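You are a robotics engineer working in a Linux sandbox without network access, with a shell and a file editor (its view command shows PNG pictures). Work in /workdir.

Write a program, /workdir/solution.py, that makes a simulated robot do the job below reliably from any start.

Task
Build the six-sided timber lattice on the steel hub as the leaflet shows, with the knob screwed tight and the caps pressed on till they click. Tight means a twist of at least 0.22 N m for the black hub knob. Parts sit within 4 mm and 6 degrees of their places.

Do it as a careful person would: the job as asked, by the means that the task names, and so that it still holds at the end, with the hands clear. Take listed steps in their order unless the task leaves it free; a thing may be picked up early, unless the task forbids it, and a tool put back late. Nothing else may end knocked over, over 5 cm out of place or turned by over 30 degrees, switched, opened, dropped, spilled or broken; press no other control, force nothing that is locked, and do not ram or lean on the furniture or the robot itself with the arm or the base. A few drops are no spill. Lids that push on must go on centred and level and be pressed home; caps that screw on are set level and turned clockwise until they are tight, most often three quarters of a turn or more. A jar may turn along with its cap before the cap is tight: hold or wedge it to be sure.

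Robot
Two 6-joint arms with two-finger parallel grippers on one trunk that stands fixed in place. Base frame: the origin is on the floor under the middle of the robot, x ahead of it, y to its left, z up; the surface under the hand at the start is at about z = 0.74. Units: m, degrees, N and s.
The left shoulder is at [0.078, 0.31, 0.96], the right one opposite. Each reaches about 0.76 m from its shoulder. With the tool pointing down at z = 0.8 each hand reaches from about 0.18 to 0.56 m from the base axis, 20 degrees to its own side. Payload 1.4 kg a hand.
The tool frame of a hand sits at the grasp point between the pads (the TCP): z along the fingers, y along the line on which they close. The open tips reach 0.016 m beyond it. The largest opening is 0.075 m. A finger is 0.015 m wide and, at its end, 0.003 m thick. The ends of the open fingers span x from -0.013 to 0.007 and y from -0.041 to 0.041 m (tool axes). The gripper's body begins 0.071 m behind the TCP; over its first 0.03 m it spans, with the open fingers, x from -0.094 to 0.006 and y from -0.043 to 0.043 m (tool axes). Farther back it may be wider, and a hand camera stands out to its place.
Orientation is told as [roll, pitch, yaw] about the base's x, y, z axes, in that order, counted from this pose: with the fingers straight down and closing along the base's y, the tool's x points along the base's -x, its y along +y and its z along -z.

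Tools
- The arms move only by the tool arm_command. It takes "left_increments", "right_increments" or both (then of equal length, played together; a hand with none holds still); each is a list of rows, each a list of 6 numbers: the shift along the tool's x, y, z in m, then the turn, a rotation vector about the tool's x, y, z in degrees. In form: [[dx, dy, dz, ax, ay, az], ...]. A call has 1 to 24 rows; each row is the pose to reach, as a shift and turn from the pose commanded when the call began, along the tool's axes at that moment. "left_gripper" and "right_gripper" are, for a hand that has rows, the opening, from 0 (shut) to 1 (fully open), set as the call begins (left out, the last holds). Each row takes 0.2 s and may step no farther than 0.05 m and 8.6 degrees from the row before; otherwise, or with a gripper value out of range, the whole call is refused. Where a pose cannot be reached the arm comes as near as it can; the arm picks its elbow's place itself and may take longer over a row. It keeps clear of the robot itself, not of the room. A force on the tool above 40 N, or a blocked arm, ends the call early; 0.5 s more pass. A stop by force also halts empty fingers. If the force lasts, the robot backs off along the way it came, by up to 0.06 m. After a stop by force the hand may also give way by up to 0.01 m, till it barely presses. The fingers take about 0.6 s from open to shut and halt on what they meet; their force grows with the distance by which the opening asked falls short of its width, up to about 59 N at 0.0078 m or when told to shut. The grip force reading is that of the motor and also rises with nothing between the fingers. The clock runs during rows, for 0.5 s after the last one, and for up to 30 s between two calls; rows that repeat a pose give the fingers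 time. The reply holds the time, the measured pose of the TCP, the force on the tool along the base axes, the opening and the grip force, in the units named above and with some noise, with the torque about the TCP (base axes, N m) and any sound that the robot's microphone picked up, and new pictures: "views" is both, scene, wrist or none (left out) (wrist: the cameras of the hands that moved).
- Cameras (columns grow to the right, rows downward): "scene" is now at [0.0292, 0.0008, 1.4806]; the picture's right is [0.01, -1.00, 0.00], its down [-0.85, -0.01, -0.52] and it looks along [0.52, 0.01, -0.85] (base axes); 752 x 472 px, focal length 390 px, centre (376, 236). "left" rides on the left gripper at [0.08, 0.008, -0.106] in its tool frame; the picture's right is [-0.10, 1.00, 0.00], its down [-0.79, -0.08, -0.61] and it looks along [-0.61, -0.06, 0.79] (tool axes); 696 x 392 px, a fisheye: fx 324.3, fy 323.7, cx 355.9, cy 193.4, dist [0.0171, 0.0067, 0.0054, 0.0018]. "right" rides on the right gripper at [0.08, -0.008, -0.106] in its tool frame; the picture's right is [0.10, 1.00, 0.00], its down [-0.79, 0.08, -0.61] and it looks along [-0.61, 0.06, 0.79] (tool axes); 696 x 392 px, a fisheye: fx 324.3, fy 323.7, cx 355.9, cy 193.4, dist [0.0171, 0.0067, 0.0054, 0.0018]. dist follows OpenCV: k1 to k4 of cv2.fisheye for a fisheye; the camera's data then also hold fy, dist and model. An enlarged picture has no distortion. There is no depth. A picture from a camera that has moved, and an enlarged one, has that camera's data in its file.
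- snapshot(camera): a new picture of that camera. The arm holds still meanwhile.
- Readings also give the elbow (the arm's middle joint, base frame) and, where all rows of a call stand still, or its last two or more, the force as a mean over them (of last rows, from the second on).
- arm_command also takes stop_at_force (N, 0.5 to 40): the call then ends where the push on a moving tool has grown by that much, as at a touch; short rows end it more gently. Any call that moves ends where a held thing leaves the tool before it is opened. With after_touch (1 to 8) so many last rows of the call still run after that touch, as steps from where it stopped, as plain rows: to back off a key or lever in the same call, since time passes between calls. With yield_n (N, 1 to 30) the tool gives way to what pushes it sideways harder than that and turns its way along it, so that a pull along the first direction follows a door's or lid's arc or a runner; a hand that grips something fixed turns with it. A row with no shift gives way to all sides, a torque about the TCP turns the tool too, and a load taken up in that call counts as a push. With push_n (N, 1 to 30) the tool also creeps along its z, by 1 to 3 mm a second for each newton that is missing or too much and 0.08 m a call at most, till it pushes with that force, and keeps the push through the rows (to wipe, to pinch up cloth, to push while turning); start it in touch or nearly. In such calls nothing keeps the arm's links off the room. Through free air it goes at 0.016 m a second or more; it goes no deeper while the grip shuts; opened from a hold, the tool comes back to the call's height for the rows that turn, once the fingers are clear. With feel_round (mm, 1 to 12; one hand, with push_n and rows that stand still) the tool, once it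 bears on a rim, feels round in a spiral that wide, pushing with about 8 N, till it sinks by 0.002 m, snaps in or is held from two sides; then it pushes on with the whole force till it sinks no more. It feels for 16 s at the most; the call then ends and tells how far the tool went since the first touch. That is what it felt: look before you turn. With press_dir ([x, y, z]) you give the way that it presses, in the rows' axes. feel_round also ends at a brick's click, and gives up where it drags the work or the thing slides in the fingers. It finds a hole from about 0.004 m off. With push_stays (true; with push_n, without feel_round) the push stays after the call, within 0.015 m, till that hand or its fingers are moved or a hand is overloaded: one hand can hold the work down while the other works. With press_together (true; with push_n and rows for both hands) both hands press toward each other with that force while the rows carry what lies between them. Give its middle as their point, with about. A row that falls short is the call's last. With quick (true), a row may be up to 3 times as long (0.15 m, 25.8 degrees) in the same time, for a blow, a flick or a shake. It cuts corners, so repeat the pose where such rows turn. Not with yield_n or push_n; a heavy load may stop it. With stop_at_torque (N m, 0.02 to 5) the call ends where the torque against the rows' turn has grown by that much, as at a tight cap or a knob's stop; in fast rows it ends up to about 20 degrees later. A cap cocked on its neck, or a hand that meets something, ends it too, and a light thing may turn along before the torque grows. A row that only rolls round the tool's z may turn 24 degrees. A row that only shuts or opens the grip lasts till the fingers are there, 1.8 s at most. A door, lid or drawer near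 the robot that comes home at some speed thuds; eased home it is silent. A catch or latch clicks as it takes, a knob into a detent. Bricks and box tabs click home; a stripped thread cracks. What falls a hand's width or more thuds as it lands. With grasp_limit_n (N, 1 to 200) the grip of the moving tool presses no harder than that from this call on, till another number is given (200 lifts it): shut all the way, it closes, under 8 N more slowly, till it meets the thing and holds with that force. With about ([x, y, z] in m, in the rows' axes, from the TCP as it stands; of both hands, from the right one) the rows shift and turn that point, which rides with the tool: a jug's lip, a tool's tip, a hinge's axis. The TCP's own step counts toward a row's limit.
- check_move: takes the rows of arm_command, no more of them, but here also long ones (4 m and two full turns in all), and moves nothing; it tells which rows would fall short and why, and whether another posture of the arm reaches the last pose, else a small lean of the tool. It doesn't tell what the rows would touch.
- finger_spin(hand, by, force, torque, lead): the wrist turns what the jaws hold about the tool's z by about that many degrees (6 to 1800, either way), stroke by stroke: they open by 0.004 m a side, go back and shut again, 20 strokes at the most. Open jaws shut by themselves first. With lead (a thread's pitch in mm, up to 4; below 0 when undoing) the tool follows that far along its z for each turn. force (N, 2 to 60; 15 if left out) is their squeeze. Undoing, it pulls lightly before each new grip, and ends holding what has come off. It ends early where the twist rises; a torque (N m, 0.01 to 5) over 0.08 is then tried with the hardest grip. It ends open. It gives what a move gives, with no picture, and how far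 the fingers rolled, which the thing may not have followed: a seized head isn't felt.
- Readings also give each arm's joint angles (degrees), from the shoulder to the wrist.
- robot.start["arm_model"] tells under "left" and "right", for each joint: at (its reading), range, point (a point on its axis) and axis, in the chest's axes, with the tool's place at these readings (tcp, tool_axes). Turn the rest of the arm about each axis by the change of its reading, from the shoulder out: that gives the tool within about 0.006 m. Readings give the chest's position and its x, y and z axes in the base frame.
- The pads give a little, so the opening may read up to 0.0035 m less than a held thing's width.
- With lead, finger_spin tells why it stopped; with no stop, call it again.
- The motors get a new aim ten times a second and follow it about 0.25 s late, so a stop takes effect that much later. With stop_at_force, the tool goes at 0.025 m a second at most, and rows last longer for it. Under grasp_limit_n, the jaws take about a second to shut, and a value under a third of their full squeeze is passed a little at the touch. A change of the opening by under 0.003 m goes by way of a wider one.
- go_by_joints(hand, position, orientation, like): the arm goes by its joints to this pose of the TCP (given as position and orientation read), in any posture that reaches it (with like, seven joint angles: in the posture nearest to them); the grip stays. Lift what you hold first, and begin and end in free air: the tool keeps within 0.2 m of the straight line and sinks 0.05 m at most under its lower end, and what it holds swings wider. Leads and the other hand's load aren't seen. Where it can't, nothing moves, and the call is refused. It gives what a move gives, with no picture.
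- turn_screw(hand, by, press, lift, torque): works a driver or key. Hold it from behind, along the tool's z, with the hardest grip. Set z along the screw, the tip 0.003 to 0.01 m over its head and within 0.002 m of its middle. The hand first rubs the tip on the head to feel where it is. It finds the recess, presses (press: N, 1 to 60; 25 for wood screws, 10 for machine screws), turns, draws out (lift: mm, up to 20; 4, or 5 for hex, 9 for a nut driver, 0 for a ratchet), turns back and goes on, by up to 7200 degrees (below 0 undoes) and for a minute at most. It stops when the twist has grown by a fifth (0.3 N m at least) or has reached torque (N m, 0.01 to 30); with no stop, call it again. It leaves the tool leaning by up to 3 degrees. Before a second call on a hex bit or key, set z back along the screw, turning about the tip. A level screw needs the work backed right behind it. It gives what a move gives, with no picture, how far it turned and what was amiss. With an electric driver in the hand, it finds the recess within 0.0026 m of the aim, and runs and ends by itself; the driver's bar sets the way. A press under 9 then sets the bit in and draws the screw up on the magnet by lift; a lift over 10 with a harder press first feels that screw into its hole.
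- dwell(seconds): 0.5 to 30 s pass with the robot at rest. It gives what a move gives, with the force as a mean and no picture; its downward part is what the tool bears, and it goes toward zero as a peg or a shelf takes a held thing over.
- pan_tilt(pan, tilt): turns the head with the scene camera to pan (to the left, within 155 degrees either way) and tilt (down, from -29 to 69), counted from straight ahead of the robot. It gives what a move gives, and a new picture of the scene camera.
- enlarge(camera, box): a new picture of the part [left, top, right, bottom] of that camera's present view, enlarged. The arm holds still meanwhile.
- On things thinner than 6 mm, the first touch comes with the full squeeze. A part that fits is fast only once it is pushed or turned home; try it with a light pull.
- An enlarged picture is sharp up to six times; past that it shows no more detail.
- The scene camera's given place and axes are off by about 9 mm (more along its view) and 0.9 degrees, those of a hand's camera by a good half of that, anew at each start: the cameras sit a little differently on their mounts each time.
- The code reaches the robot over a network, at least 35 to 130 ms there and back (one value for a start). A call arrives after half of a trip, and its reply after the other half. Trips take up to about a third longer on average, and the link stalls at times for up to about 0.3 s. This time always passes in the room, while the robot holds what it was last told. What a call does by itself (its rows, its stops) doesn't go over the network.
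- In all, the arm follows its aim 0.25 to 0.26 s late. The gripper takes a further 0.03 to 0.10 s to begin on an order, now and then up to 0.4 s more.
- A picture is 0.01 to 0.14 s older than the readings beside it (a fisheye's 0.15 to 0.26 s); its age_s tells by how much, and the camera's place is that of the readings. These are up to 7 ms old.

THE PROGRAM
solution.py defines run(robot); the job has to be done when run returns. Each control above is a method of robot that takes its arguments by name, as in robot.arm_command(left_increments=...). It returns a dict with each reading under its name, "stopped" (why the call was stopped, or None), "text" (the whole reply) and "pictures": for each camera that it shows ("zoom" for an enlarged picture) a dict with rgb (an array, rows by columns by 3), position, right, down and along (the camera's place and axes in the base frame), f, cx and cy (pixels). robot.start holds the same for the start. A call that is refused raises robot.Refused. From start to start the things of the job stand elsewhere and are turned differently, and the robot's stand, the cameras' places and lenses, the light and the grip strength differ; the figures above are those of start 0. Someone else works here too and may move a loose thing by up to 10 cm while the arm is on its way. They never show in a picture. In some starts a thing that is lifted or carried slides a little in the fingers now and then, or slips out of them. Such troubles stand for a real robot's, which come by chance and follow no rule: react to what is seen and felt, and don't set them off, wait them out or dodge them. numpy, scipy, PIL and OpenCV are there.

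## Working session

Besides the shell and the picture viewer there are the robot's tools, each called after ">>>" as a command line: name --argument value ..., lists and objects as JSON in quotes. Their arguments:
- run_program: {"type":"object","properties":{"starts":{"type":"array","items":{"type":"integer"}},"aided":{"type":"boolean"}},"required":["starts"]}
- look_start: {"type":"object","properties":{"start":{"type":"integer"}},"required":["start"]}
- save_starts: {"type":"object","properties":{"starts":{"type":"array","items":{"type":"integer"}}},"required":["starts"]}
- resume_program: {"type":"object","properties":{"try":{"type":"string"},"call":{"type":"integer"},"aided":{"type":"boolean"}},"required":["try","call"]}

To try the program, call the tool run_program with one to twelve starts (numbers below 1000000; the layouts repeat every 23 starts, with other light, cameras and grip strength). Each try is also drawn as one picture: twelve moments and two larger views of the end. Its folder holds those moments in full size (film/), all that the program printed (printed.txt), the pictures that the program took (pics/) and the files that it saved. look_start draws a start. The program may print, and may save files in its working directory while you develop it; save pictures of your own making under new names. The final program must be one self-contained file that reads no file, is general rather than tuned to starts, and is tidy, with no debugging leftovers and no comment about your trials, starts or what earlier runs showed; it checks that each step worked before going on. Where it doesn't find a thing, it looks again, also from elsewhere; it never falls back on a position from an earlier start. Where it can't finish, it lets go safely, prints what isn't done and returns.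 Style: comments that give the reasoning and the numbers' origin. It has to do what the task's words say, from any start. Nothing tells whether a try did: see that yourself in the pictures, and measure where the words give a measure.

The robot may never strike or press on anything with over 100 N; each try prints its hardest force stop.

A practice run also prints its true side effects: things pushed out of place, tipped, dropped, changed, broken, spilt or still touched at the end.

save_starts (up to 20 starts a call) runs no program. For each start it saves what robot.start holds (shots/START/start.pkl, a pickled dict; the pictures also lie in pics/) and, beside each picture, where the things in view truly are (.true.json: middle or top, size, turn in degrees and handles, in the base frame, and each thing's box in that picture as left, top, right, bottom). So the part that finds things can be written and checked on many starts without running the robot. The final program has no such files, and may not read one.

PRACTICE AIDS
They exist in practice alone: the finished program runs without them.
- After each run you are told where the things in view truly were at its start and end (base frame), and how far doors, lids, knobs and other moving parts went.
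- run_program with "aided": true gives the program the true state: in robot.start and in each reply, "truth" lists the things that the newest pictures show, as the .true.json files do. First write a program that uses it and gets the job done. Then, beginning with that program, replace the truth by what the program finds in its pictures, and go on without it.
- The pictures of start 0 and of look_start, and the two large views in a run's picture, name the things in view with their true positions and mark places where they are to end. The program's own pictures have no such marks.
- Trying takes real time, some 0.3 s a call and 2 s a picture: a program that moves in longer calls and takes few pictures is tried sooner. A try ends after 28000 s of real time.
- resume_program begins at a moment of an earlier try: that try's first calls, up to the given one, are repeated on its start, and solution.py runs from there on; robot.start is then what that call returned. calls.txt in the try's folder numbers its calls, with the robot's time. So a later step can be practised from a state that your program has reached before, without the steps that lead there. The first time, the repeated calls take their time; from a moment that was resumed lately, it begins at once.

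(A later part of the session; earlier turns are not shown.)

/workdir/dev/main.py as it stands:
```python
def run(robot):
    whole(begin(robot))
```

>>> resume_program --try "026_start33" --call 470 --aided true

```text
start 33: the program crashed; ended at 1150 s after 9 calls; force stops 1, the hardest at 40 N; side effects: cell knob is still touched; picture: runs/029_start33/film.png
truly, at the start (base frame, m): steel hub middle [0.517, 0.082, 0.76], turned 87.0 degrees; dark spoke middle [0.291, 0.262, 0.77], turned -85.0 degrees; dark spoke middle [0.372, 0.303, 0.77], turned 103.0 degrees; dark spoke middle [0.504, 0.494, 0.77], turned -27.0 degrees; dark spoke middle [0.719, 0.432, 0.77], turned 91.0 degrees; dark spoke middle [0.497, 0.301, 0.77], turned 29.0 degrees; dark spoke middle [0.637, 0.248, 0.77], turned 83.0 degrees; pale lath middle [0.389, -0.047, 0.745], turned 71.0 degrees; pale lath middle [0.315, -0.256, 0.745], turned 98.0 degrees; pale lath middle [0.579, -0.125, 0.745], turned -64.0 degrees; pale lath middle [0.309, 0.016, 0.745], turned 88.0 degrees; pale lath middle [0.47, -0.289, 0.745], turned -144.0 degrees; pale lath middle [0.67, -0.327, 0.745], turned 117.0 degrees; orange pin cap middle [0.371, 0.155, 0.748], turned -110.0 degrees; orange pin cap middle [0.456, 0.181, 0.748], turned -157.0 degrees; orange pin cap middle [0.345, 0.458, 0.748], turned 111.0 degrees
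truly, at the end (base frame, m): steel hub middle [0.378, -0.064, 0.761], turned 40.0 degrees; dark spoke middle [0.306, -0.123, 0.77], turned -140.0 degrees; dark spoke middle [0.363, 0.027, 0.77], turned 99.0 degrees; dark spoke middle [0.291, -0.032, 0.77], turned 159.0 degrees; dark spoke middle [0.465, -0.098, 0.77], turned -21.0 degrees; dark spoke middle [0.45, -0.005, 0.77], turned 40.0 degrees; dark spoke middle [0.393, -0.156, 0.77], turned -80.0 degrees; pale lath middle [0.496, -0.49, 0.745], turned -17.0 degrees; pale lath middle [0.325, -0.412, 0.745], turned -15.0 degrees; pale lath middle [0.347, 0.561, 0.745], turned 16.0 degrees; pale lath middle [0.336, -0.492, 0.745], turned -34.0 degrees; pale lath middle [0.47, -0.289, 0.745], turned -144.0 degrees; pale lath middle [0.64, -0.344, 0.745], turned 140.0 degrees; orange pin cap middle [0.371, 0.155, 0.748], turned -110.0 degrees; orange pin cap middle [0.456, 0.181, 0.748], turned -157.0 degrees; orange pin cap middle [0.345, 0.458, 0.748], turned 111.0 degrees
Traceback (most recent call last):
  File "solution.py", line 2827, in run
    passes(L,m,30,((-2,9,14),))
    ~~~~~~^^^^^^^^^^^^^^^^^^^^^
  File "solution.py", line 2820, in passes
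    A.play(A.leading([A.reading_for(T0@spin(x*DEG)@m.grasp) for x in (a-way/2,a)],P),views='wrist' if k%4==0 or k==n-1 else 'none')
    ~~~~~~^^^^^^^^^^^^^^^^^^^^^^^^^^^^^^^^^^^^^^^^^^^^^^^^^^^^^^^^^^^^^^^^^^^^^^^^^^^^^^^^^^^^^^^^^^^^^^^^^^^^^^^^^^^^^^^^^^^^^^^^^
  File "solution.py", line 1904, in play
    raise Setback(f"the {self.name} arm was stopped: {reply['stopped']}")
<run_path>.Setback: the left arm was stopped: stopped in row 2 (left hand): the force on the tool passed its limit at 40 N (the readings are from after the stop); the commanded pose is now the measured one
```

```bash
cd /workdir; ls; wc -l src/*.py; cat dev/m1.py; cat dev/mk.sh
```

```text
dev
pics
runs
shots
solution.py
src
start0
    21 src/a00_head.py
   111 src/a10_poses.py
   283 src/a20_shapes.py
    50 src/a25_hand.py
   195 src/a30_pictures.py
   384 src/a40_belief.py
   156 src/a50_kinematics.py
    76 src/a60_bench.py
    61 src/a70_room.py
   505 src/a80_grasps.py
   157 src/a90_arm.py
   223 src/b10_eyes.py
   330 src/b20_job.py
   138 src/b30_job.py
  2690 total
def run(robot):
    job=begin(robot,'/workdir/runs/026_start33/state_470.pkl');knob=job.parts[7];L,R=job.arms
    def tr(n): return [t for t in _G['truth'] if n in t['name']]
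    def passes(A,m,P,plan):
        T0=knob.pose;a=0
        for way,top,n in plan:
            out=[]
            for k in range(n):
                a+=way
                A.play(A.leading([A.reading_for(T0@spin(x*DEG)@m.grasp) for x in (a-way/2,a)],P),views='wrist' if k%4==0 or k==n-1 else 'none')
                out.append('%.0f%s:%d'%(wrap(heading(A.pose@inverse(m.grasp))-heading(T0))/DEG,'h%d'%tr('hub')[0]['yaw'] if (k%4==0 or k==n-1) and tr('hub') else '',A.torque[2]*100))
                if A.torque[2]>top: break
            print(' '.join(out),'F',A.force,job.heard)
    opts=[Move('x',0,L,knob,GRASPS[KNOB],0,k) for k in range(6)]
    m=max(opts,key=lambda m:L.reach(np.array([knob.pose@spin(a*DEG)@m.grasp for a in (-70,0,30)]))[1].min())
    job.approach(m);job.clasp(m);L.relax();L.press(knob.pose@m.grasp,30)
    passes(L,m,30,((-2,9,14),))
    job.let_go(L,job.hub);job.hub.loosen(sliding(1,3),level=True);knob.loosen(sliding(0,3))
    for p in job.lattice()[1:-1]: p.loosen(sliding(0,1.5),about=SPOKE_HOLE*X)
    job.see(L,L.go(L.raised(L.pose,.07),wait=3,views='wrist'));job.look_round()
    pl=job.planner();table=GRASPS[SPOKE];best=(1e9,)
    sp=max([p for p in job.lattice() if p.kind is SPOKE],key=lambda p:p.pose[1,3])
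    gs=np.flatnonzero(table.widths<.01);c,t=pl.rate(L,table,sp.pose[None],gs,[sp])
    for g,cc in zip(gs,c[0]):
        pts=apply(sp.pose@table.tools[g],HAND_POINTS[:,:3]);d=norm(pts[pts[:,2]>.81,:2]-job.hub.pose[:2,3]).min()
        if np.isfinite(cc): best=min(best,(cc-200*min(d,.16),g,d))
    m=Move('x',0,L,sp,table,best[1],0);job.approach(m);L.grip(0);L.press(L.pose,12)
    job.park=lambda a:None;opts=[]
    for k in range(6):
        m=Move('x',0,R,knob,GRASPS[KNOB],0,k);r=R.reach(np.array([knob.pose@spin(a*DEG)@m.grasp for a in (-20,0,35)]))[1].min()
        d=norm(apply(knob.pose@m.grasp,HAND_POINTS[:,:3])[:,None]-apply(L.pose,HAND_POINTS[:,:3])).min()
        if r>5*DEG: opts.append((d,k,m))
    m=max(opts)[2];job.approach(m);R.grip(0);R.relax();print('knob',R.opening)
    passes(R,m,0,((1.5,9,24),(-1.5,.7,36),(1.5,9,20)))
    R.grip(.06);L.relax();L.grip(.03)
#!/bin/sh
cd /workdir; cat src/a*.py src/b*.py dev/harness.py ${1:-dev/main.py} > solution.py; python3 -m pyflakes solution.py 2>/dev/null | head; python3 -c "compile(open('solution.py').read(),'s','exec')"
```

```bash
cd /workdir; cat src/b20_job.py
```

```text
# ----------------------------------------------------------------------------
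# Handling a part
# ----------------------------------------------------------------------------

# How far above its place a part comes to rest by itself.
PROUD = {SPOKE: 0.0, LATH: 0.0, KNOB: 7.5 * MM, CAP: 2 * MM}
PITCH = 1.25 * MM   # of the stud, an M8
TIGHT = 0.3         # N m: the task's 0.22, and a third more for the error of the reading
IDLE_TWIST = 0.05   # N m that the wrist reads while it turns freely
HOLD_DOWN = 30      # N; under it the hub takes over 0.4 N m before it slips on the bench


class Fitter(Workshop):
    """Takes parts, sets them down, and mounts them."""

    def other(self, arm):
        return self.arms[1 - self.arms.index(arm)]

    def approach(self, move):
        """Look at the part from above, once more from just over its grasp, and go down round it."""
        arm, part = move.arm, move.part
        self.park(self.other(arm))
        opening = move.width + 2 * PLAY if move.width else 0
        view = self.viewpoint(arm, part.pose @ move.grasp, 0.07, [part])
        for first in (True, False):
            good = self.see(arm, arm.travel(view, self.room(), opening, wait=3, views="wrist"))
            if part not in good and (first or self.sight.lacks(part)):
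                if part is not self.hub and not (part.seat and self.tight):
                    self.lose(part)
                    self.pick_out(self.sight)
                raise Setback(f"a {part.kind.name} isn't where it was")
            view = shift(z=0.03) @ part.pose @ move.grasp
        tool = part.pose @ move.grasp
        if not self.possible(arm, tool, opening, [part]):
            raise Setback(f"there is no room beside a {part.kind.name}")
        arm.go(view, tool)
        if arm.settle(tool, 1.5 * MM, 2) > 4 * MM:
            raise Setback(f"the fingers don't get down beside a {part.kind.name}")

    def possible(self, arm, tool, opening, ignore):
        """Whether the arm reaches this pose, and the hand has room there to within what the pictures tell."""
        return arm.reach(tool[None])[1][0] > -2 * DEG and self.room().hand_gaps(arm, tool[None], opening, ignore)[0] > -2 * MM

    def clasp(self, move):
        """Shut the fingers on the part."""
        arm, part = move.arm, move.part
        arm.grip(0)
        if not -6 * MM < arm.opening - move.width < 4 * MM:
            if part not in self.lattice():
                self.lose(part)
            raise Setback(f"the fingers have missed a {part.kind.name}")
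        part.hand_over(arm)
        arm.held = part

    def take(self, move):
        arm, part = move.arm, move.part
        self.approach(move)
        # From the lattice, a part has to come clear of the pins.
        lift = 0.03 + 0.012 * (part.pose[2, 3] > TABLE + 0.02)
        self.clasp(move)
        # The pads centre the part and square it; along them, it stays where it was.
        local = inverse(move.grasp)
        axes = np.kron(np.eye(2), abs(local[:3, :3].T))
        part.loosen(axes @ spread(np.array([0.5, 2, 0.5]), np.array([2, 1, 2])))
        part.assume(local, axes @ spread(np.array([5, 0.5, 5]), np.array([1, 5, 2])))
        arm.load = part.kind.mass
        arm.go(shift(z=lift) @ arm.pose, wait=0)

    def tool_for(self, arm, place):
        return place @ inverse(arm.held.local)

    def let_go(self, arm, parent):
        arm.load = 0.0
        arm.relax()
        part, arm.held = arm.held, None
        part.hand_over(parent)
        arm.grip(arm.opening + 2 * PLAY + 2 * MM)
        return part

    def put(self, move):
        """Set the held part down on the bench."""
        arm, part, place = move.arm, move.part, move.place @ move.turn
        self.see(arm, arm.travel(arm.raised(place @ move.grasp, 0.04), self.room(), wait=3, views="wrist"))
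        # If it has swung in the fingers, it lands as nearly level as the hand can bring it.
        for share in np.linspace(0, 1, 5):
            tool = between(self.tool_for(arm, place), place @ move.grasp, share)
            tool = shift(z=TABLE - apply(tool @ part.local, np.vstack(part.kind.shape.corners))[:, 2].min()) @ tool
            if self.possible(arm, tool, arm.opening + 2 * PLAY, [part]):
                break
        arm.go(shift(z=0.015) @ tool, shift(z=-1.5 * MM) @ tool, step=8 * MM, free=False)
        self.let_go(arm, None)
        part.lay_flat(sliding(3, 3))
        arm.go(shift(z=0.03) @ arm.pose, wait=0)
        if part.kind in ROLLED:   # only a look tells which way it has fallen
            self.lose(part)

    def carry(self, move):
        self.take(move)
        self.put(move)

    def push(self, arm, way):
        """Push along the bench, and come clear of what was pushed."""
        arm.go(shift(*way) @ arm.pose, step=8 * MM, free=False)
        back = shift(*(-0.01 * unit(way))) @ arm.pose
        arm.go(back, arm.raised(back, 0.04), wait=0)

    def rake(self, move):
        way = (move.place[:3, 3] - move.part.pose[:3, 3]) * (1, 1, 0)
        self.approach(move)
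        self.lose(move.part)
        self.push(move.arm, way)

    def sweep(self, move):
        """Take a lath by one end, draw a far part nearer with the other, and put the lath back."""
        arm, (part, blade, way, outcome) = move.arm, move.push
        before = part.pose[:2, 3]
        self.take(move)
        self.see(arm, arm.travel(arm.raised(blade @ move.grasp, 0.06), self.room(), wait=3, views="wrist"))
        tool = self.tool_for(arm, shift(*(part.pose[:2, 3] - before)) @ blade)
        if not self.possible(arm, tool, arm.opening, [move.part]):
            raise Setback(f"the lath doesn't get behind the {part.kind.name}")
        arm.travel(arm.raised(tool, 0.03), self.room(), wait=0)
        # The stretched arm is soft enough to be sent a little into the bench, so the end is surely down.
        arm.go(shift(z=-3 * MM) @ tool, step=6 * MM, free=False)
        part.put(outcome, None, sliding(10, 10))
        self.push(arm, way)
        self.put(move)
        self.lose(part)

    def drag(self, move):
        """Slide the whole lattice along the bench, with no turn that could loosen the knob."""
        arm, way = move.arm, (move.place[:3, 3] - move.part.pose[:3, 3]) * (1, 1, 0)
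        self.approach(move)
        arm.grip(0)
        before = arm.pose
        arm.go(shift(*way) @ before, step=5 * MM, free=False)
        arm.relax()
        self.hub.put(shift(*(arm.pose - before)[:2, 3]) @ self.hub.pose, None, sliding(3, 4))
        arm.grip(move.width + 2 * PLAY)
        self.see(arm, arm.go(arm.raised(arm.pose, 0.07), wait=3, views="wrist"))

    def bearers(self, seat):
        """The parts whose pins a seat is on."""
        if seat.kind in (SPOKE, KNOB):
            return [self.hub]
        spokes = [other.part for other in self.seats if other.kind is SPOKE]
        return [spokes[(seat.number + k) % 6] for k in range(1 + (seat.kind is LATH))]

    def seat_pose(self, move):
        """Where the part has to go. Laths and caps follow the pins as these truly stand."""
        seat = move.seat
        place = self.hub.pose @ seat.local
        if seat.kind in (LATH, CAP):
            pins = np.array([apply(spoke.pose, (SPOKE_PIN, 0, PIN_TOP)) for spoke in self.bearers(seat)])
            x, y, _ = pins[-1] - pins[0]
            place = flat(*pins.mean(0)[:2], np.arctan2(y, x) if seat.kind is LATH else heading(place), place[2, 3])
        if seat.kind is SPOKE:   # as the knob comes tight, its flange swings the spokes by 1 to 2 degrees
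            place = place @ shift(SPOKE_HOLE) @ spin(-0.9 * DEG) @ shift(-SPOKE_HOLE)
        return place @ move.turn

    def holes(self, move):
        """Where the part's holes are, counted from where they belong."""
        holes = HOLES[move.part.kind]
        return apply(inverse(self.seat_pose(move)) @ move.part.pose, holes) - holes

    def sits(self, move, slack=0.0):
        """Whether the part is on its pins, as far down as it goes by itself."""
        off = self.holes(move)
        return norm(off[:, :2]).max() < 3.5 * MM and off[:, 2].max() < PROUD[move.part.kind] + move.seat.tolerance + slack

    def line_up(self, move):
        """Bring the held part to 3 mm above where it starts onto its pins; tell the tool's pose on the seat."""
        arm, part, seat = move.arm, move.part, move.seat
        above = shift(z=seat.travel + 3 * MM)
        view = self.viewpoint(arm, self.tool_for(arm, self.seat_pose(move)), 0.07, self.bearers(seat))
        good = self.see(arm, arm.travel(view, self.room(), wait=3, views="wrist"))
        if part not in good:
            raise Setback(f"the {part.kind.name} isn't seen in the fingers")
        if not any(other in good for other in self.lattice()):
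            raise Setback("the lattice isn't where it was")
        tool = self.tool_for(arm, self.seat_pose(move))
        if not self.possible(arm, tool, arm.opening, [part]):
            raise Setback(f"the {part.kind.name} can't be mounted as it lies in the fingers")
        arm.travel(shift(z=0.015) @ above @ tool, self.room(), wait=0)
        self.see(arm, arm.go(above @ tool, wait=3, views="wrist"))
        tool = self.tool_for(arm, self.seat_pose(move))
        arm.settle(above @ tool, 0.8 * MM, 3)
        arm.settle(above @ tool, 1.8 * MM, 4)
        if norm(self.holes(move)[:, :2]).max() > 2.5 * MM:
            raise Setback(f"the {part.kind.name} can't be brought over its place")
        return tool

    def clicked(self, move):
        return move.part.kind is CAP and "snap" in self.heard

    def slide_on(self, move):
        """Lower the held part down its pins as far as it goes, and press a cap on till it clicks."""
        arm, kind, rest = move.arm, move.part.kind, PROUD[move.part.kind]
        for again in (False, True, True):
            tool = shift(z=rest) @ self.line_up(move)
            arm.go(tool, step=4 * MM, wait=0, free=False)
            for force, stir in ((4, 0), (5, 6 * MM), (10, 6 * MM))[again:]:
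                arm.press(tool, force, stir)
                if self.holes(move)[:, 2].max() < rest + 2 * MM:
                    break
            # The part may have given way in the fingers instead; only a picture tells.
            self.see(arm, arm.relax(views="wrist"))
            down = self.sits(move)
            # A cap takes 4 to 10 N; from 25 N it slides in the fingers.
            for force in (7, 11, 15, 19) if down and kind is CAP else ():
                if not self.clicked(move):
                    arm.press(self.tool_for(arm, self.seat_pose(move)), force)
            arm.relax()   # a cap may pop off again as the arm eases
            if self.clicked(move) or down and kind is not CAP:
                return
            arm.go(shift(z=move.seat.travel + 0.01) @ tool, wait=0)
        raise Setback(f"a {kind.name} doesn't go onto its pin")

    def release(self, move):
        """Let the part go on its seat, and look whether it sits there."""
        arm, seat, tool = move.arm, move.seat, move.arm.pose
        part = self.let_go(arm, self.hub)
        self.hub.loosen(sliding(1, 1), level=True)
        for spoke in self.lattice() if seat.kind is not SPOKE else ():
            if spoke.kind is SPOKE:
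                spoke.loosen(sliding(0, 0.5), about=SPOKE_HOLE * X)
        place = inverse(self.hub.pose) @ self.seat_pose(move)
        if seat.kind is KNOB:
            place = flat(0, 0, heading(part.local), part.local[2, 3])
        part.put(place, self.hub, spread(np.array([1.5, 1.5, 4]), 2))
        seat.part, part.seat = part, seat
        arm.go(shift(z=0.03) @ arm.pose, wait=0)
        for height in (0.07, 0.11):
            good = self.see(arm, arm.travel(self.viewpoint(arm, tool, height, [part]), self.room(), wait=3, views="wrist"))
            # A cap that has clicked is home, whatever the picture makes of its height.
            if part in good and (self.clicked(move) or seat.kind is not CAP and self.sits(move, 1 * MM)):
                if seat.kind is not KNOB:
                    part.assume(place, spread(np.array([10, 10, 0.3]), np.array([0.3, 0.3, 10])))
                return
        if part in good or seat.kind is KNOB or self.sight.lacks(part) or "pop" in self.heard:
            self.lose(part)
            part.known = part in good
            raise Setback(f"a {part.kind.name} doesn't sit on its pin")

    def mount(self, move):
        self.take(move)
        self.heard = ""
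        self.slide_on(move)
        if move.part.kind is KNOB:   # a first stroke makes the thread take
            move.part.seat = move.seat
            self.turn_knob(move)
        self.release(move)

    def stroke(self, move, yaw, height):
        """How far the hand can turn the knob clockwise from that place on the stud."""
        angles = np.arange(41) * 5 * DEG
        tools = self.hub.pose @ flat(0, 0, yaw - angles, height) @ move.grasp
        free = (move.arm.reach(tools)[1] > 8 * DEG) & (self.room().hand_gaps(move.arm, tools, 60 * MM, [move.part]) > 0)
        return angles[max(np.argmin(np.r_[free, False]) - 1, 0)]

    def turn_knob(self, move):
        """One stroke, leaning on the knob so that the hub can't turn along; tell the twist at its end."""
        arm, place = move.arm, inverse(self.hub.pose) @ move.part.pose
        yaw, height = heading(place), place[2, 3]
        stroke = self.stroke(move, yaw, height)

        def tool(angle):
            return self.hub.pose @ flat(0, 0, yaw - angle, height) @ move.grasp

        def turn_through(angles, push):
            arm.play(arm.leading([arm.reading_for(tool(angle)) for angle in angles], push))

        # Pictures tell the height to 1 mm; well above the spokes, the knob spins freely.
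        if height - PITCH * stroke / (2 * np.pi) > SPOKE_HEIGHT + 1.3 * MM:
            arm.press(tool(0), HOLD_DOWN / 3)
            turn_through(np.linspace(0, stroke, 2 + int(stroke / (7 * DEG)))[1:], HOLD_DOWN / 3)
            return 0.0
        arm.press(tool(0), HOLD_DOWN)
        angle, twists = 0.0, [0.0] * 3

        def twist_now():   # a reading is off by 0.03 N m: one needs a wider margin than two, and ten a narrower
            return max(twists[-1] - 0.08, np.mean(twists[-2:]), np.mean(twists[-10:]) + 0.04)

        # Once the flange bears, the twist grows by 0.012 N m a degree or more; if it doesn't get
        # there in 30 degrees, the hub is turning along.
        while angle < stroke and twist_now() < TIGHT and np.sum(np.array(twists) > 0.15) < 15:
            step = (2 if max(twists[-2:]) > 0.1 or len(twists) < 5 else 8) * DEG
            turn_through([angle + step / 2, angle + step], HOLD_DOWN)
            angle += step
            twists.append(arm.torque[2] - IDLE_TWIST)
        return twist_now()

    def regrip_knob(self, move):
        """Let the knob go, turn back, and take it where the longest stroke begins."""
        arm = move.arm
        knob = self.let_go(arm, self.hub)
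        height = knob.local[2, 3]
        yaw = max(heading(knob.local) + np.arange(6) * 60 * DEG, key=lambda yaw: self.stroke(move, yaw, height))
        start = self.hub.pose @ flat(0, 0, yaw, height)
        # Of the two ways round, only the one that the wrist's joint goes is open.
        about = -arm.linkage.signs[5] * (arm.reach((start @ move.grasp)[None])[0][0, 5] - arm.joints[5])
        back = about + wrap(yaw - heading(knob.local) - about)
        angles = np.linspace(back, 0, 2 + int(abs(back) / (7.5 * DEG)))
        knob.put(flat(0, 0, yaw, height), self.hub, spread(np.array([0.3, 0.3, 1.5]), np.array([1, 1, 3])))
        self.hub.loosen(sliding(0.5, 1), level=True)
        self.see(arm, arm.follow([arm.reading_for(start @ spin(-angle) @ move.grasp) for angle in angles], wait=3, views="wrist"))
        arm.settle(self.hub.pose @ flat(0, 0, heading(knob.local), knob.local[2, 3]) @ move.grasp, 1.5 * MM, 2)
        self.clasp(move)

    def knob_move(self, knob):
        """The hand and the grasp that give the longest strokes."""
        moves = [Move("screw", 0, arm, knob, GRASPS[KNOB], 0, turned, seat=knob.seat) for arm in self.arms for turned in range(6)]
        return max(moves, key=lambda move: self.stroke(move, heading(knob.local), knob.local[2, 3]))

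    def screw(self, move):
        """Turn the knob till it is tight. The thread is six turns long, and a stroke up to half a turn."""
        self.approach(move)
        self.clasp(move)
        for _ in range(40):
            if self.turn_knob(move) >= TIGHT:
                self.tight = True
                self.let_go(move.arm, self.hub)
                self.hub.loosen(sliding(1, 2), level=True)
                for part in self.lattice()[1:-1]:
                    part.loosen(sliding(0, 1), about=SPOKE_HOLE * X)
                self.see(move.arm, move.arm.go(move.arm.raised(move.arm.pose, 0.07), wait=3, views="wrist"))
                return
            self.regrip_knob(move)
        raise Setback("the knob doesn't get tight")
```

```bash
cd /workdir; cat src/a90_arm.py
```

```text
# ----------------------------------------------------------------------------
# Moving an arm
# ----------------------------------------------------------------------------

class Setback(Exception):
    """A step didn't work; the program has to look round and plan anew."""


class Unreachable(Setback):
    """The arm can't go that way."""


def line(a, b, step):
    """The poses after a on the straight way to b, at most step (m) apart, or a like turn."""
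    way = step_of(inverse(a) @ b)
    count = int(np.ceil(max(norm(way[:3]), 0.25 * norm(way[3:]), 1e-9) / step))
    return [between(a, b, (k + 1) / count) for k in range(count)]


class Arm(Hand):
    """A soft joint only moves once its command is ahead of it by what its friction takes. So
    each joint's command leads by that much while it moves, and by the bend that a load causes."""

    SLACK = np.array([0.22, 0.38, 0.3, 0.33, 0.4, 0.35]) * DEG
    STIFFNESS = np.array([80, 80, 80, 10, 10, 10])   # N m for each radian

    def __init__(self, call, belief, start, name):
        super().__init__(belief, start, name)
        self.call = call
        self.command = self.reading   # rows count from the pose last commanded, which isn't told
        self.held, self.calibrated = None, False

    def aim(self, reading, lead=0.0, push=0.0):
        """The command that holds the tool at a reading, pushing down with that force."""
        joints = self.linkage.angles(reading)
        jacobian = self.linkage.forward(joints)[1]
        # With its command more than some 13 cm ahead, the robot takes the arm for blocked.
        push = min(push, 0.125 / norm(jacobian[:3] @ (jacobian[2] / self.STIFFNESS)))
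        lead = lead + jacobian[2] * (9.81 * self.load - push) / self.STIFFNESS
        return self.linkage.forward(self.linkage.within(joints + lead))[0]

    def play(self, commands, opening=None, **options):
        """Send these commanded poses, in as many rows and calls as the robot's limits ask for."""
        poses = [self.command]
        for command in commands:
            way = step_of(inverse(poses[-1]) @ command)
            count = int(max(norm(way[:3]) / 0.047, norm(way[3:]) / (8 * DEG))) + 1
            poses += [between(poses[-1], command, (k + 1) / count) for k in range(count)]
        if opening is not None:
            options[self.name + "_gripper"] = float(np.clip(opening / FULL_OPENING, 0, 1))
        views = options.pop("views", "none")
        for first in range(1, len(poses), 24):
            chunk = poses[first:first + 24]
            rows = [(step_of(inverse(self.command) @ T) / spread(1000, 1)).tolist() for T in chunk]
            reply = self.call("arm_command", **{self.name + "_increments": rows}, **options,
                              views=views if first + 24 >= len(poses) else "none")
            self.command = chunk[-1]
            if reply["stopped"] or "out of reach" in reply["text"]:
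                self.command = self.aim(self.reading)
                if reply["stopped"]:
                    raise Setback(f"the {self.name} arm was stopped: {reply['stopped']}")
                raise Unreachable(f"the {self.name} arm fell short")
        return reply

    def leading(self, readings, push=0.0):
        """The commands that take the tool through these readings."""
        at, sides, commands = self.linkage.angles(self.reading), np.zeros(6), []
        for reading, joints in zip(readings, self.linkage.solve(np.array(readings))[0]):
            if abs(joints - self.linkage.within(joints)).max() > 8 * DEG:
                raise Unreachable(f"a joint of the {self.name} arm is at its end")
            moving = abs(joints - at) > 0.04 * DEG
            sides, at = np.where(moving, np.sign(joints - at), sides), np.where(moving, joints, at)
            commands.append(self.aim(reading, sides * self.SLACK, push))
        return commands

    def follow(self, readings, wait=2, free=True, **options):
        """Go through these readings, wait there for so many rows, and ease off."""
        commands = self.leading(readings)
        reply = self.play(commands + commands[-1:] * wait + [self.aim(readings[-1])], **options)
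        if free:   # then what the tool is off by is partly an error of the command as counted here
            self.command = between(self.command, self.aim(self.reading), 0.4)
        return reply

    def go(self, *tools, step=12 * MM, **options):
        """Go straight through these true poses, all of them near."""
        readings = [self.reading]
        for tool in tools:
            readings += readings[-1:] + line(readings[-1], self.reading_for(tool), step)
        return self.follow(readings[2:], **options)

    def press(self, tool, force, stir=0.0, **options):
        """Bear down toward this pose with that force, stirring in a circle of that radius."""
        reading = self.reading_for(tool)
        commands = [self.aim(reading, push=force * part) for part in np.linspace(0, 1, 3 + int(force / 5))[1:]]
        for angle in np.arange(16) * 45 * DEG if stir else ():
            commands.append(shift(*apply(spin(angle), min(1, 0.4 + angle / 8) * stir * X)) @ self.aim(reading, push=force))
        return self.play(commands + [self.aim(reading, push=force)] * 2, **options)

    def relax(self, **options):
        """Stay where the tool is, without pushing."""
        return self.play(line(self.command, self.aim(self.reading), 0.02) + [self.aim(self.reading)], **options)

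    def off(self, tool):
        """How far the tool is from a pose, with turns counted at 7 cm from it."""
        way = step_of(inverse(tool) @ self.pose)
        return np.hypot(norm(way[:3]), 0.07 * norm(way[3:]))

    def settle(self, tool, tolerance, tries):
        for _ in range(tries):
            if self.off(tool) > tolerance:
                self.go(tool, wait=1)
        return self.off(tool)

    def grip(self, opening, **options):
        return self.play([self.command] * 3, opening, **options)

    def raised(self, tool, height, inward=0.0):
        """The tool raised by that much, and drawn in as far as asked or as its reach demands."""
        toward = (self.linkage.base - tool[:3, 3]) * (1, 1, 0)
        steps = np.clip(norm(toward) - 0.3, 0, inward) + np.arange(40) * 5 * MM
        tools = shift(*np.outer(steps, unit(toward)).T) @ shift(z=height) @ tool
        room = self.reach(tools)[1] / DEG
        # A degree of room, up to 10, is worth a centimetre; the first three are a must.
        return tools[np.argmax(np.minimum(room, 10) + 10 * np.minimum(room, 3) - 100 * steps)]

    def swing(self, stations):
        """Readings on the way by the joints through these readings, slowing down at each."""
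        joints, readings = self.linkage.within(self.linkage.solve(np.array(stations))[0]), []
        for a, b, first, last in zip(stations, stations[1:], joints, joints[1:]):
            length = max(norm(b[:3, 3] - a[:3, 3]) / 0.028, abs(last - first).max() / (4.5 * DEG))
            if length > 0.02:
                count = int(length) + 2
                parts = 0.5 - 0.5 * np.cos(np.pi * np.arange(1, count) / count)
                readings += [self.linkage.forward(first + part * (last - first))[0] for part in parts] + [b]
        return readings or stations[-1:]

    def travel(self, tool, room, opening=None, **options):
        """Go to a pose in free air by the lowest way that keeps 2 cm from everything."""
        start, best = self.pose, (np.inf, None, 0)
        width = max(self.opening, opening or 0)
        for lift, inward in sorted(itertools.product((-1, 0, 0.03, 0.06, 0.1, 0.16), (0, 0.1, 0.2)), key=sum):
            top = max(start[2, 3], tool[2, 3]) + lift
            corners = [self.raised(end, max(top - end[2, 3], 0), inward) for end in (start, tool)]
            readings = self.swing([self.reading, *map(self.reading_for, corners + [tool])])
            tools = np.array([start] + [self.model(self.linkage.angles(T), T, self.belief.x)[0] for T in readings])
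            gaps = room.gaps(self, tools, width)
            # Near the ends, no more room can be asked for than they have themselves.
            wanted = np.min([gaps[end] + 0.25 * norm(tools[:, :3, 3] - tools[end, :3, 3]) for end in (0, -1)], 0)
            lack = (np.minimum(wanted, 20 * MM) - gaps).max()
            if lack < best[0]:
                best = lack, readings, gaps.min() - min(gaps[0], 0)
            if lack < 2 * MM:
                break
        if best[2] < -1 * MM:
            raise Unreachable(f"the {self.name} hand has no clear way")
        return self.follow(best[1], opening=opening, **options)
```

```bash
cd /workdir; cat src/b30_job.py; cat src/b10_eyes.py
```

```text
# ----------------------------------------------------------------------------
# The job
# ----------------------------------------------------------------------------

class Job(Fitter):
    """Goes through the leaflet's steps. Each move is planned from what is known then, so after
    a setback it is enough to empty the hands and look round."""

    def __init__(self, robot):
        super().__init__(robot)
        self.site, self.founded = None, False   # where the hub belongs, and whether it has been there
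        self.move = None                        # the move under way
        self.surveyed = None                    # the leaflet's step for which all was last checked

    def due(self):
        """The leaflet's step that is to be done, or None after the last."""
        return min((seat.step for seat in self.seats if not seat.part or seat.kind is KNOB and not self.tight), default=None)

    def planner(self):
        if self.site is None:
            planner = Planner(self.arms, self.bench, self.parts, self.seats)
            self.site = planner.choose_site() if planner.bare else self.hub.pose
            self.founded = norm(self.site[:2, 3] - self.hub.pose[:2, 3]) < 1e-6
        # A hub that has slid by a little stays there; one that has been pushed away has to go back.
        back = (self.site - self.hub.pose)[:2, 3]
        site = shift(*back * (norm(back) > 0.015)) @ self.hub.pose if self.founded else self.site
        return Planner(self.arms, self.bench, self.parts, self.seats, site)

    def look_round(self):
        puzzles = self.survey()
        for arm in self.arms:
            if not arm.calibrated:
                self.calibrate(arm)
                self.park(arm)
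        self.search(puzzles)
        if not self.hub.known:
            raise Setback("the hub isn't found")
        if len(self.lattice()) == 1 and self.site is not None and norm(self.hub.pose[:2, 3] - self.site[:2, 3]) > 0.02:
            self.site = None
        self.surveyed = self.due()

    def step(self):
        """Make the next move."""
        knob = next(seat.part for seat in self.seats if seat.kind is KNOB)
        self.move = move = self.knob_move(knob) if knob and not self.tight else self.planner().next_move()
        if move is None or move.action == "drag":   # then the lattice stays wherever it is afterwards
            self.site = None
        if move is None:
            raise Setback(f"no part for step {self.due()} can be taken")
        known = len(self.known())
        getattr(self, move.action)(move)
        self.founded |= move.part is self.hub
        if len(self.known()) < known or move.action == "drag":
            self.surveyed = None
        self.move = None

    def recover(self):
        """After a move that failed, get the hand empty and away from the parts."""
        move = self.move
        arm, part = move.arm, move.part
        part.snags.append((arm, move.grasp))
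        move.setbacks += 1
        arm.relax(opening=0 if arm.held else None)
        if arm.held and arm.opening < 3 * MM:
            arm.held, arm.load = None, 0.0
            self.lose(part)
        if not arm.held:
            arm.grip(max(arm.opening + PLAY, move.width + 2 * PLAY))
            arm.go(arm.raised(arm.pose, 0.04), wait=0)
        elif part.seat or move.seat and self.clicked(move):
            self.release(move)
        else:
            away = self.planner().put_away(move) if move.setbacks < 3 else None
            if away:
                arm.go(arm.raised(arm.pose, np.clip(TABLE + PIN_TOP + 0.01 - part.pose[2, 3], 0.01, 0.045)), wait=0)
                self.put(away)
            else:
                self.set_down(arm)
        self.move = None

    def set_down(self, arm):
        """Lower what the hand holds onto whatever lies below, and let it go."""
        lowest = apply(arm.held.pose, arm.held.kind.shape.points)[:, 2].min()
        with contextlib.suppress(Setback):
            arm.go(shift(z=TABLE - lowest) @ arm.pose, step=4 * MM, stop_at_force=8)
        self.lose(self.let_go(arm, None))
        arm.go(arm.raised(arm.pose, 0.04), wait=0)

    def build(self):
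        """Go on till the lattice is whole, or till eight setbacks or 25 moves have brought no progress."""
        progress = setbacks = moves = 0
        while setbacks < 8 and moves < 25:
            try:
                if self.move:
                    self.recover()
                if self.surveyed is None or self.surveyed != self.due():
                    self.look_round()
                if not self.due():
                    return
                moves += 1
                self.step()
            except Setback as setback:
                print(f"Setback: {setback}.")
                self.surveyed = None
                setbacks += 1
            if len(self.lattice()) + self.tight > progress:
                progress, setbacks, moves = len(self.lattice()) + self.tight, 0, 0

    def leave(self):
        """Empty the hands and take them away, whatever has happened."""
        for _ in range(4):
            with contextlib.suppress(Setback):
                if self.move:
                    self.recover()
                for arm in self.arms:
                    self.park(arm)
                return

    def faults(self):
        """What isn't as the task asks."""
        faults = [] if self.tight else ["the knob isn't tight"]
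        for seat in self.seats:
            if not seat.part:
                faults.append(f"a {seat.kind.name} of step {seat.step} isn't mounted")
            elif norm(seat.part.local[:3, 3] - seat.local[:3, 3]) > 4 * MM:
                faults.append(f"a {seat.kind.name} seems to be over 4 mm off its place")
        return faults


def run(robot):
    job = Job(robot)
    try:
        job.build()
    finally:
        job.leave()
    print("Not done: " + "; ".join(job.faults()) + "." if job.faults() else "The lattice is built.")

# ----------------------------------------------------------------------------
# Keeping track of the parts
# ----------------------------------------------------------------------------

class Workshop:
    """The robot and the parts, and the ways to look at them."""

    def __init__(self, robot):
        self.robot, self.belief = robot, Belief()
        self.head = Camera("scene", self.belief, np.eye(4), None, spread(np.array([7, 7, 11]), 0.7))
        self.parts = [Part(self.belief, kind) for kind in KINDS for _ in range(kind.count)]
        self.hub, self.seats = self.parts[0], make_seats()
        self.arms = [Arm(self.call, self.belief, robot.start, name) for name in ("left", "right")]
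        self.bench, self.random = None, np.random.default_rng(0)
        self.sight = None   # the newest picture of a hand's camera
        self.heard = ""     # the last sound
        self.tight = False  # whether the knob is

    def call(self, name, **arguments):
        try:
            reply = getattr(self.robot, name)(**arguments)
        except self.robot.Refused as refusal:
            raise Setback(f"{name} was refused: {refusal}") from refusal
        if "left_position" in reply:
            for arm in self.arms:
                arm.read(reply)
        self.heard = " ".join(text for text in reply["text"].splitlines() if text.startswith("heard")) or self.heard
        return reply

    def known(self):
        return [part for part in self.parts if part.known]

    def lattice(self):
        return [self.hub] + [seat.part for seat in self.seats if seat.part]

    def room(self):
        return Room(self.bench, self.arms, self.known())

    def missing(self):
        return [part for part in self.parts if not part.known]

    def screens(self):
        return {arm: PALM for arm in self.arms} | {finger: finger.kind.shape for arm in self.arms for finger in arm.fingers}

    def view(self, camera, data):
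        picture = Picture(data)
        if camera is self.head:
            camera.anchor = picture.pose
        camera.hues = picture.bench_hues(picture.pose, camera.hues)
        picture.classify(camera.hues)
        return Sight(picture, camera, self.known(), self.screens())

    def enlarged(self, camera, box):
        return self.view(camera, self.call("enlarge", camera=camera.name, box=[int(edge) for edge in box])["pictures"]["zoom"])

    def zoom(self, sight, points):
        """The same view, enlarged round these points if that shows them much better."""
        size = np.array([sight.picture.width, sight.picture.height])
        pixels = sight.picture.project(apply(inverse(sight.camera.pose), points))
        share = max(1 / 6, (1.5 * np.ptp(pixels, axis=0) / size).max())   # past six times, there is no more detail
        if share > 0.6:
            sight.things = self.known()
            return sight
        half = np.ceil(size * share / 2)
        middle = np.clip(np.rint((pixels.min(0) + pixels.max(0)) / 2), half, size - half)
        return self.enlarged(sight.camera, (*(middle - half), *(middle + half)))

    def park(self, arm):
        """Beside the shoulder, the arm is out of the head's view and of the other arm's way."""
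        tool = flat(0.12, arm.side * 0.58, arm.side * 60 * DEG, 1.0) @ pose(FINGERS_DOWN)
        if arm.off(tool) < 0.08:
            return
        try:
            if self.bench:
                arm.travel(tool, self.room(), wait=0)
            else:
                arm.follow(arm.swing([arm.reading, arm.raised(arm.reading, max(1 - arm.reading[2, 3], 0)), tool]), wait=0)
        except Unreachable:
            # The robot finds a way by itself, but that may sag by 5 cm, so it has to begin high up.
            with contextlib.suppress(Unreachable):
                arm.go(arm.raised(arm.pose, max(TABLE + 0.2 - arm.pose[2, 3], 0)), step=20 * MM)
            joints = np.zeros(7)
            joints[arm.linkage.used] = arm.linkage.angles(tool) / DEG
            self.call("go_by_joints", hand=arm.name, position=tool[:3, 3].tolist(), orientation=[0, 0, arm.side * 60],
                      like=joints.tolist())
            arm.command = arm.aim(arm.reading)

    def lose(self, part):
        """The part isn't where it was believed to be."""
        if part.seat:
            part.seat.part = None
        if part.parent:
            part.hand_over(None)
        part.known, part.strayed, part.seat, part.kind = False, True, None, part.kind.upright

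    def check_lattice(self, wide):
        """Find the lattice anew, in case it has been moved, and see that no part has left it."""
        lattice = self.lattice()
        for moved in (False, True):
            if moved:
                wide.track(lattice, self.hub, [sliding(50, 20)], (len(lattice) + 1) // 2)
            close = self.zoom(wide, apply(self.hub.pose, circle_points(PIN_CIRCLE, SPOKE_HEIGHT)))
            visible = list(close.visible(lattice))
            good = close.track(visible, self.hub, (sliding(1, 1), sliding(8, 5)), max(len(visible) // 2, 1))
            if good:
                for part in lattice[1:]:
                    if part not in good and close.lacks(part) and not (self.tight and part.seat.step <= 3):
                        self.lose(part)
                return
        if len(lattice) > 1:
            raise Setback("the lattice isn't seen")
        self.lose(self.hub)

    def pick_out(self, sight):
        """Look for the missing parts in a picture, and tell where their colours show although none fits.
        Only a hand's camera is near enough to make out a part that lies on top of others."""
        puzzles = []
        for height, kind in itertools.product([TABLE] + [TABLE + 0.026] * (sight.camera is not self.head), KINDS):
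            missing = [part for part in self.missing() if part.kind is kind and (part.strayed or height == TABLE)]
            sight.things = self.known()
            places = sight.spot(kind, self.bench.in_view, len(missing) + 2, height) if missing else []
            pixels = [sight.picture.project(apply(inverse(sight.camera.pose), place[:3, 3])) for place in places]
            for place, pixel in zip(places, pixels):
                if missing:
                    # Each fit tells more about the camera, and so about where a pixel lies.
                    place[:2, 3] = sight.picture.ground(sight.camera.pose, pixel, height)[:2]
                    if self.zoom(sight, apply(place, kind.shape.points)).identify(missing[0], place):
                        self.found(missing.pop(0))
                    else:
                        puzzles.append(place[:2, 3])
        return puzzles

    def found(self, part):
        """Tidy up what a fit has told about a part."""
        seat = next(seat for seat in self.seats if seat.kind is KNOB)
        if part.kind is KNOB and len(self.lattice()) == 7 and norm(part.pose[:2, 3] - self.hub.pose[:2, 3]) < 5 * MM:
            # Its thread may have taken, so it can't be treated as loose.
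            part.hand_over(self.hub)
            seat.part, part.seat = part, seat
        elif part.pose[2, 3] != TABLE and not part.perched:
            part.lay_flat(sliding(3, 3))

    def survey(self):
        """Check all parts with the head's camera, and look for those whose places aren't known."""
        for arm in self.arms:
            self.park(arm)
        wide = self.view(self.head, self.call("pan_tilt", pan=0, tilt=58)["pictures"]["scene"])
        self.bench = self.bench or Bench(wide.picture, self.head)
        if self.hub.known:
            self.check_lattice(wide)
        for part in self.known():
            if part not in self.lattice() and wide.lacks(part):
                self.lose(part)
        return self.pick_out(wide)

    def search(self, puzzles):
        """Look for what the head doesn't find with the hands' cameras: where it was last and where
        the head was puzzled, twice and each time from another side, then all over."""
        places = [part.pose[:2, 3] for part in self.missing() if part.strayed] + puzzles[:3]
        for x, y in 2 * places + [self.hub.pose[:2, 3]] * self.hub.known + [(0.5, 0.35), (0.55, 0.1), (0.55, -0.2), (0.5, -0.5)]:
            if self.missing():
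                arm, other = self.arms[::1 if y > self.random.uniform(-0.12, 0.12) else -1]
                self.park(other)
                dx, dy = (x, y) - arm.linkage.base[:2]
                yaw = np.arctan2(dy, dx) + self.random.uniform(-50, 50) * DEG
                tool = flat(x, y, yaw, TABLE) @ shift(-0.05) @ pose(turn(-15 * DEG * Y) @ FINGERS_DOWN)
                with contextlib.suppress(Unreachable):
                    self.see(arm, arm.travel(arm.raised(tool, 0.16), self.room(), FULL_OPENING, wait=3, views="wrist"))
                    self.pick_out(self.sight)

    def calibrate(self, arm):
        """Learn where the camera sits from the fingers, and the arm's errors from the parts."""
        for y, z, yaw, tilt, opening in ((0.3, 0.93, 10, 0, 75), (0.14, 0.9, -65, 15, 30), (0.3, 0.88, 45, 25, 50)):
            tool = flat(0.38, arm.side * y, arm.side * yaw * DEG, z) @ pose(turn(-tilt * DEG * Y) @ FINGERS_DOWN)
            reply = arm.travel(tool, self.room(), opening * MM, wait=4, views="wrist")
            sight = self.view(arm.camera, reply["pictures"][arm.name])
            close = self.enlarged(arm.camera, (206, 110, 506, 380))
            Sight(close.picture, arm.camera, arm.fingers, {arm: PALM}).fit(arm.fingers)
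            sight.fit(sight.visible(self.known()), 3)
        arm.calibrated = True

    def see(self, arm, reply=None):
        """Bring what the hand's camera shows up to date, and tell which parts it has confirmed."""
        reply = reply or arm.play([arm.command], views="wrist")
        sight, good = self.view(arm.camera, reply["pictures"][arm.name]), {}
        if arm.held:
            good = sight.track([arm.held], arm.held, (spread(0.2, 0.2), spread(np.array([4, 0.5, 4]), 5), spread(10, 15)), level=False)
        visible = sight.visible([part for part in self.known() if part is not arm.held])
        nearest = sorted(visible, key=lambda part: norm(part.pose[:3, 3] - arm.pose[:3, 3]))
        lattice = [part for part in nearest if part in self.lattice()][:8]
        loose = [part for part in nearest if part not in self.lattice()][:10 - len(lattice)]
        for part in [self.hub] + loose:
            part.loosen(sliding(0.1, 0.1), level=True)
        good |= sight.fit(lattice + loose)
        clear = [part for part in lattice if visible[part].share > 0.5]
        if sum(part in good for part in clear) < len(clear) / 2:
            good |= sight.track(lattice, self.hub, (sliding(4, 3), sliding(15, 10)), (len(clear) + 1) // 2)
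        for part in loose:
            if part not in good and visible[part].share > 0.5:
                good |= sight.track([part], part, (sliding(4, 4), sliding(15, 15)))
        self.sight = sight
        return good

    def viewpoint(self, arm, tool, height, things):
        """A pose about that far above the tool's, from where the hand's camera shows these things best."""
        room, camera, best = self.room(), arm.camera.local, (-np.inf, None)
        picture = Picture(self.robot.start["pictures"][arm.name])
        picture.margin = 30   # the camera may point some 5 degrees off
        level = spin(heading(tool @ spin(90 * DEG)))
        others = [(part.kind.shape, part.pose) for part in self.known() if part is not arm.held]
        for x, y in itertools.product((0, -0.05, 0.05), repeat=2):
            view = arm.raised(shift(*apply(level, (x, y, 0))) @ tool, height)
            if arm.reach(view[None])[1][0] < 0:
                continue
            screens = [(PALM, view)] + [(part.kind.shape, view @ part.local) for part in [*arm.fingers, arm.held] if part]
            shares = [Outline(picture, view @ camera, thing.kind, thing.pose,
                              screens + [other for other in others if other[0] is not thing.kind.shape]).share
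                      for thing in things]
            merit = min(np.mean(shares), 0.75) - 3 * np.hypot(x, y)
            merit -= 200 * max(15 * MM - room.gaps(arm, view[None], arm.opening)[0], 0)
            best = max(best, (merit, view), key=lambda pair: pair[0])
        return arm.raised(tool, height) if best[1] is None else best[1]
```

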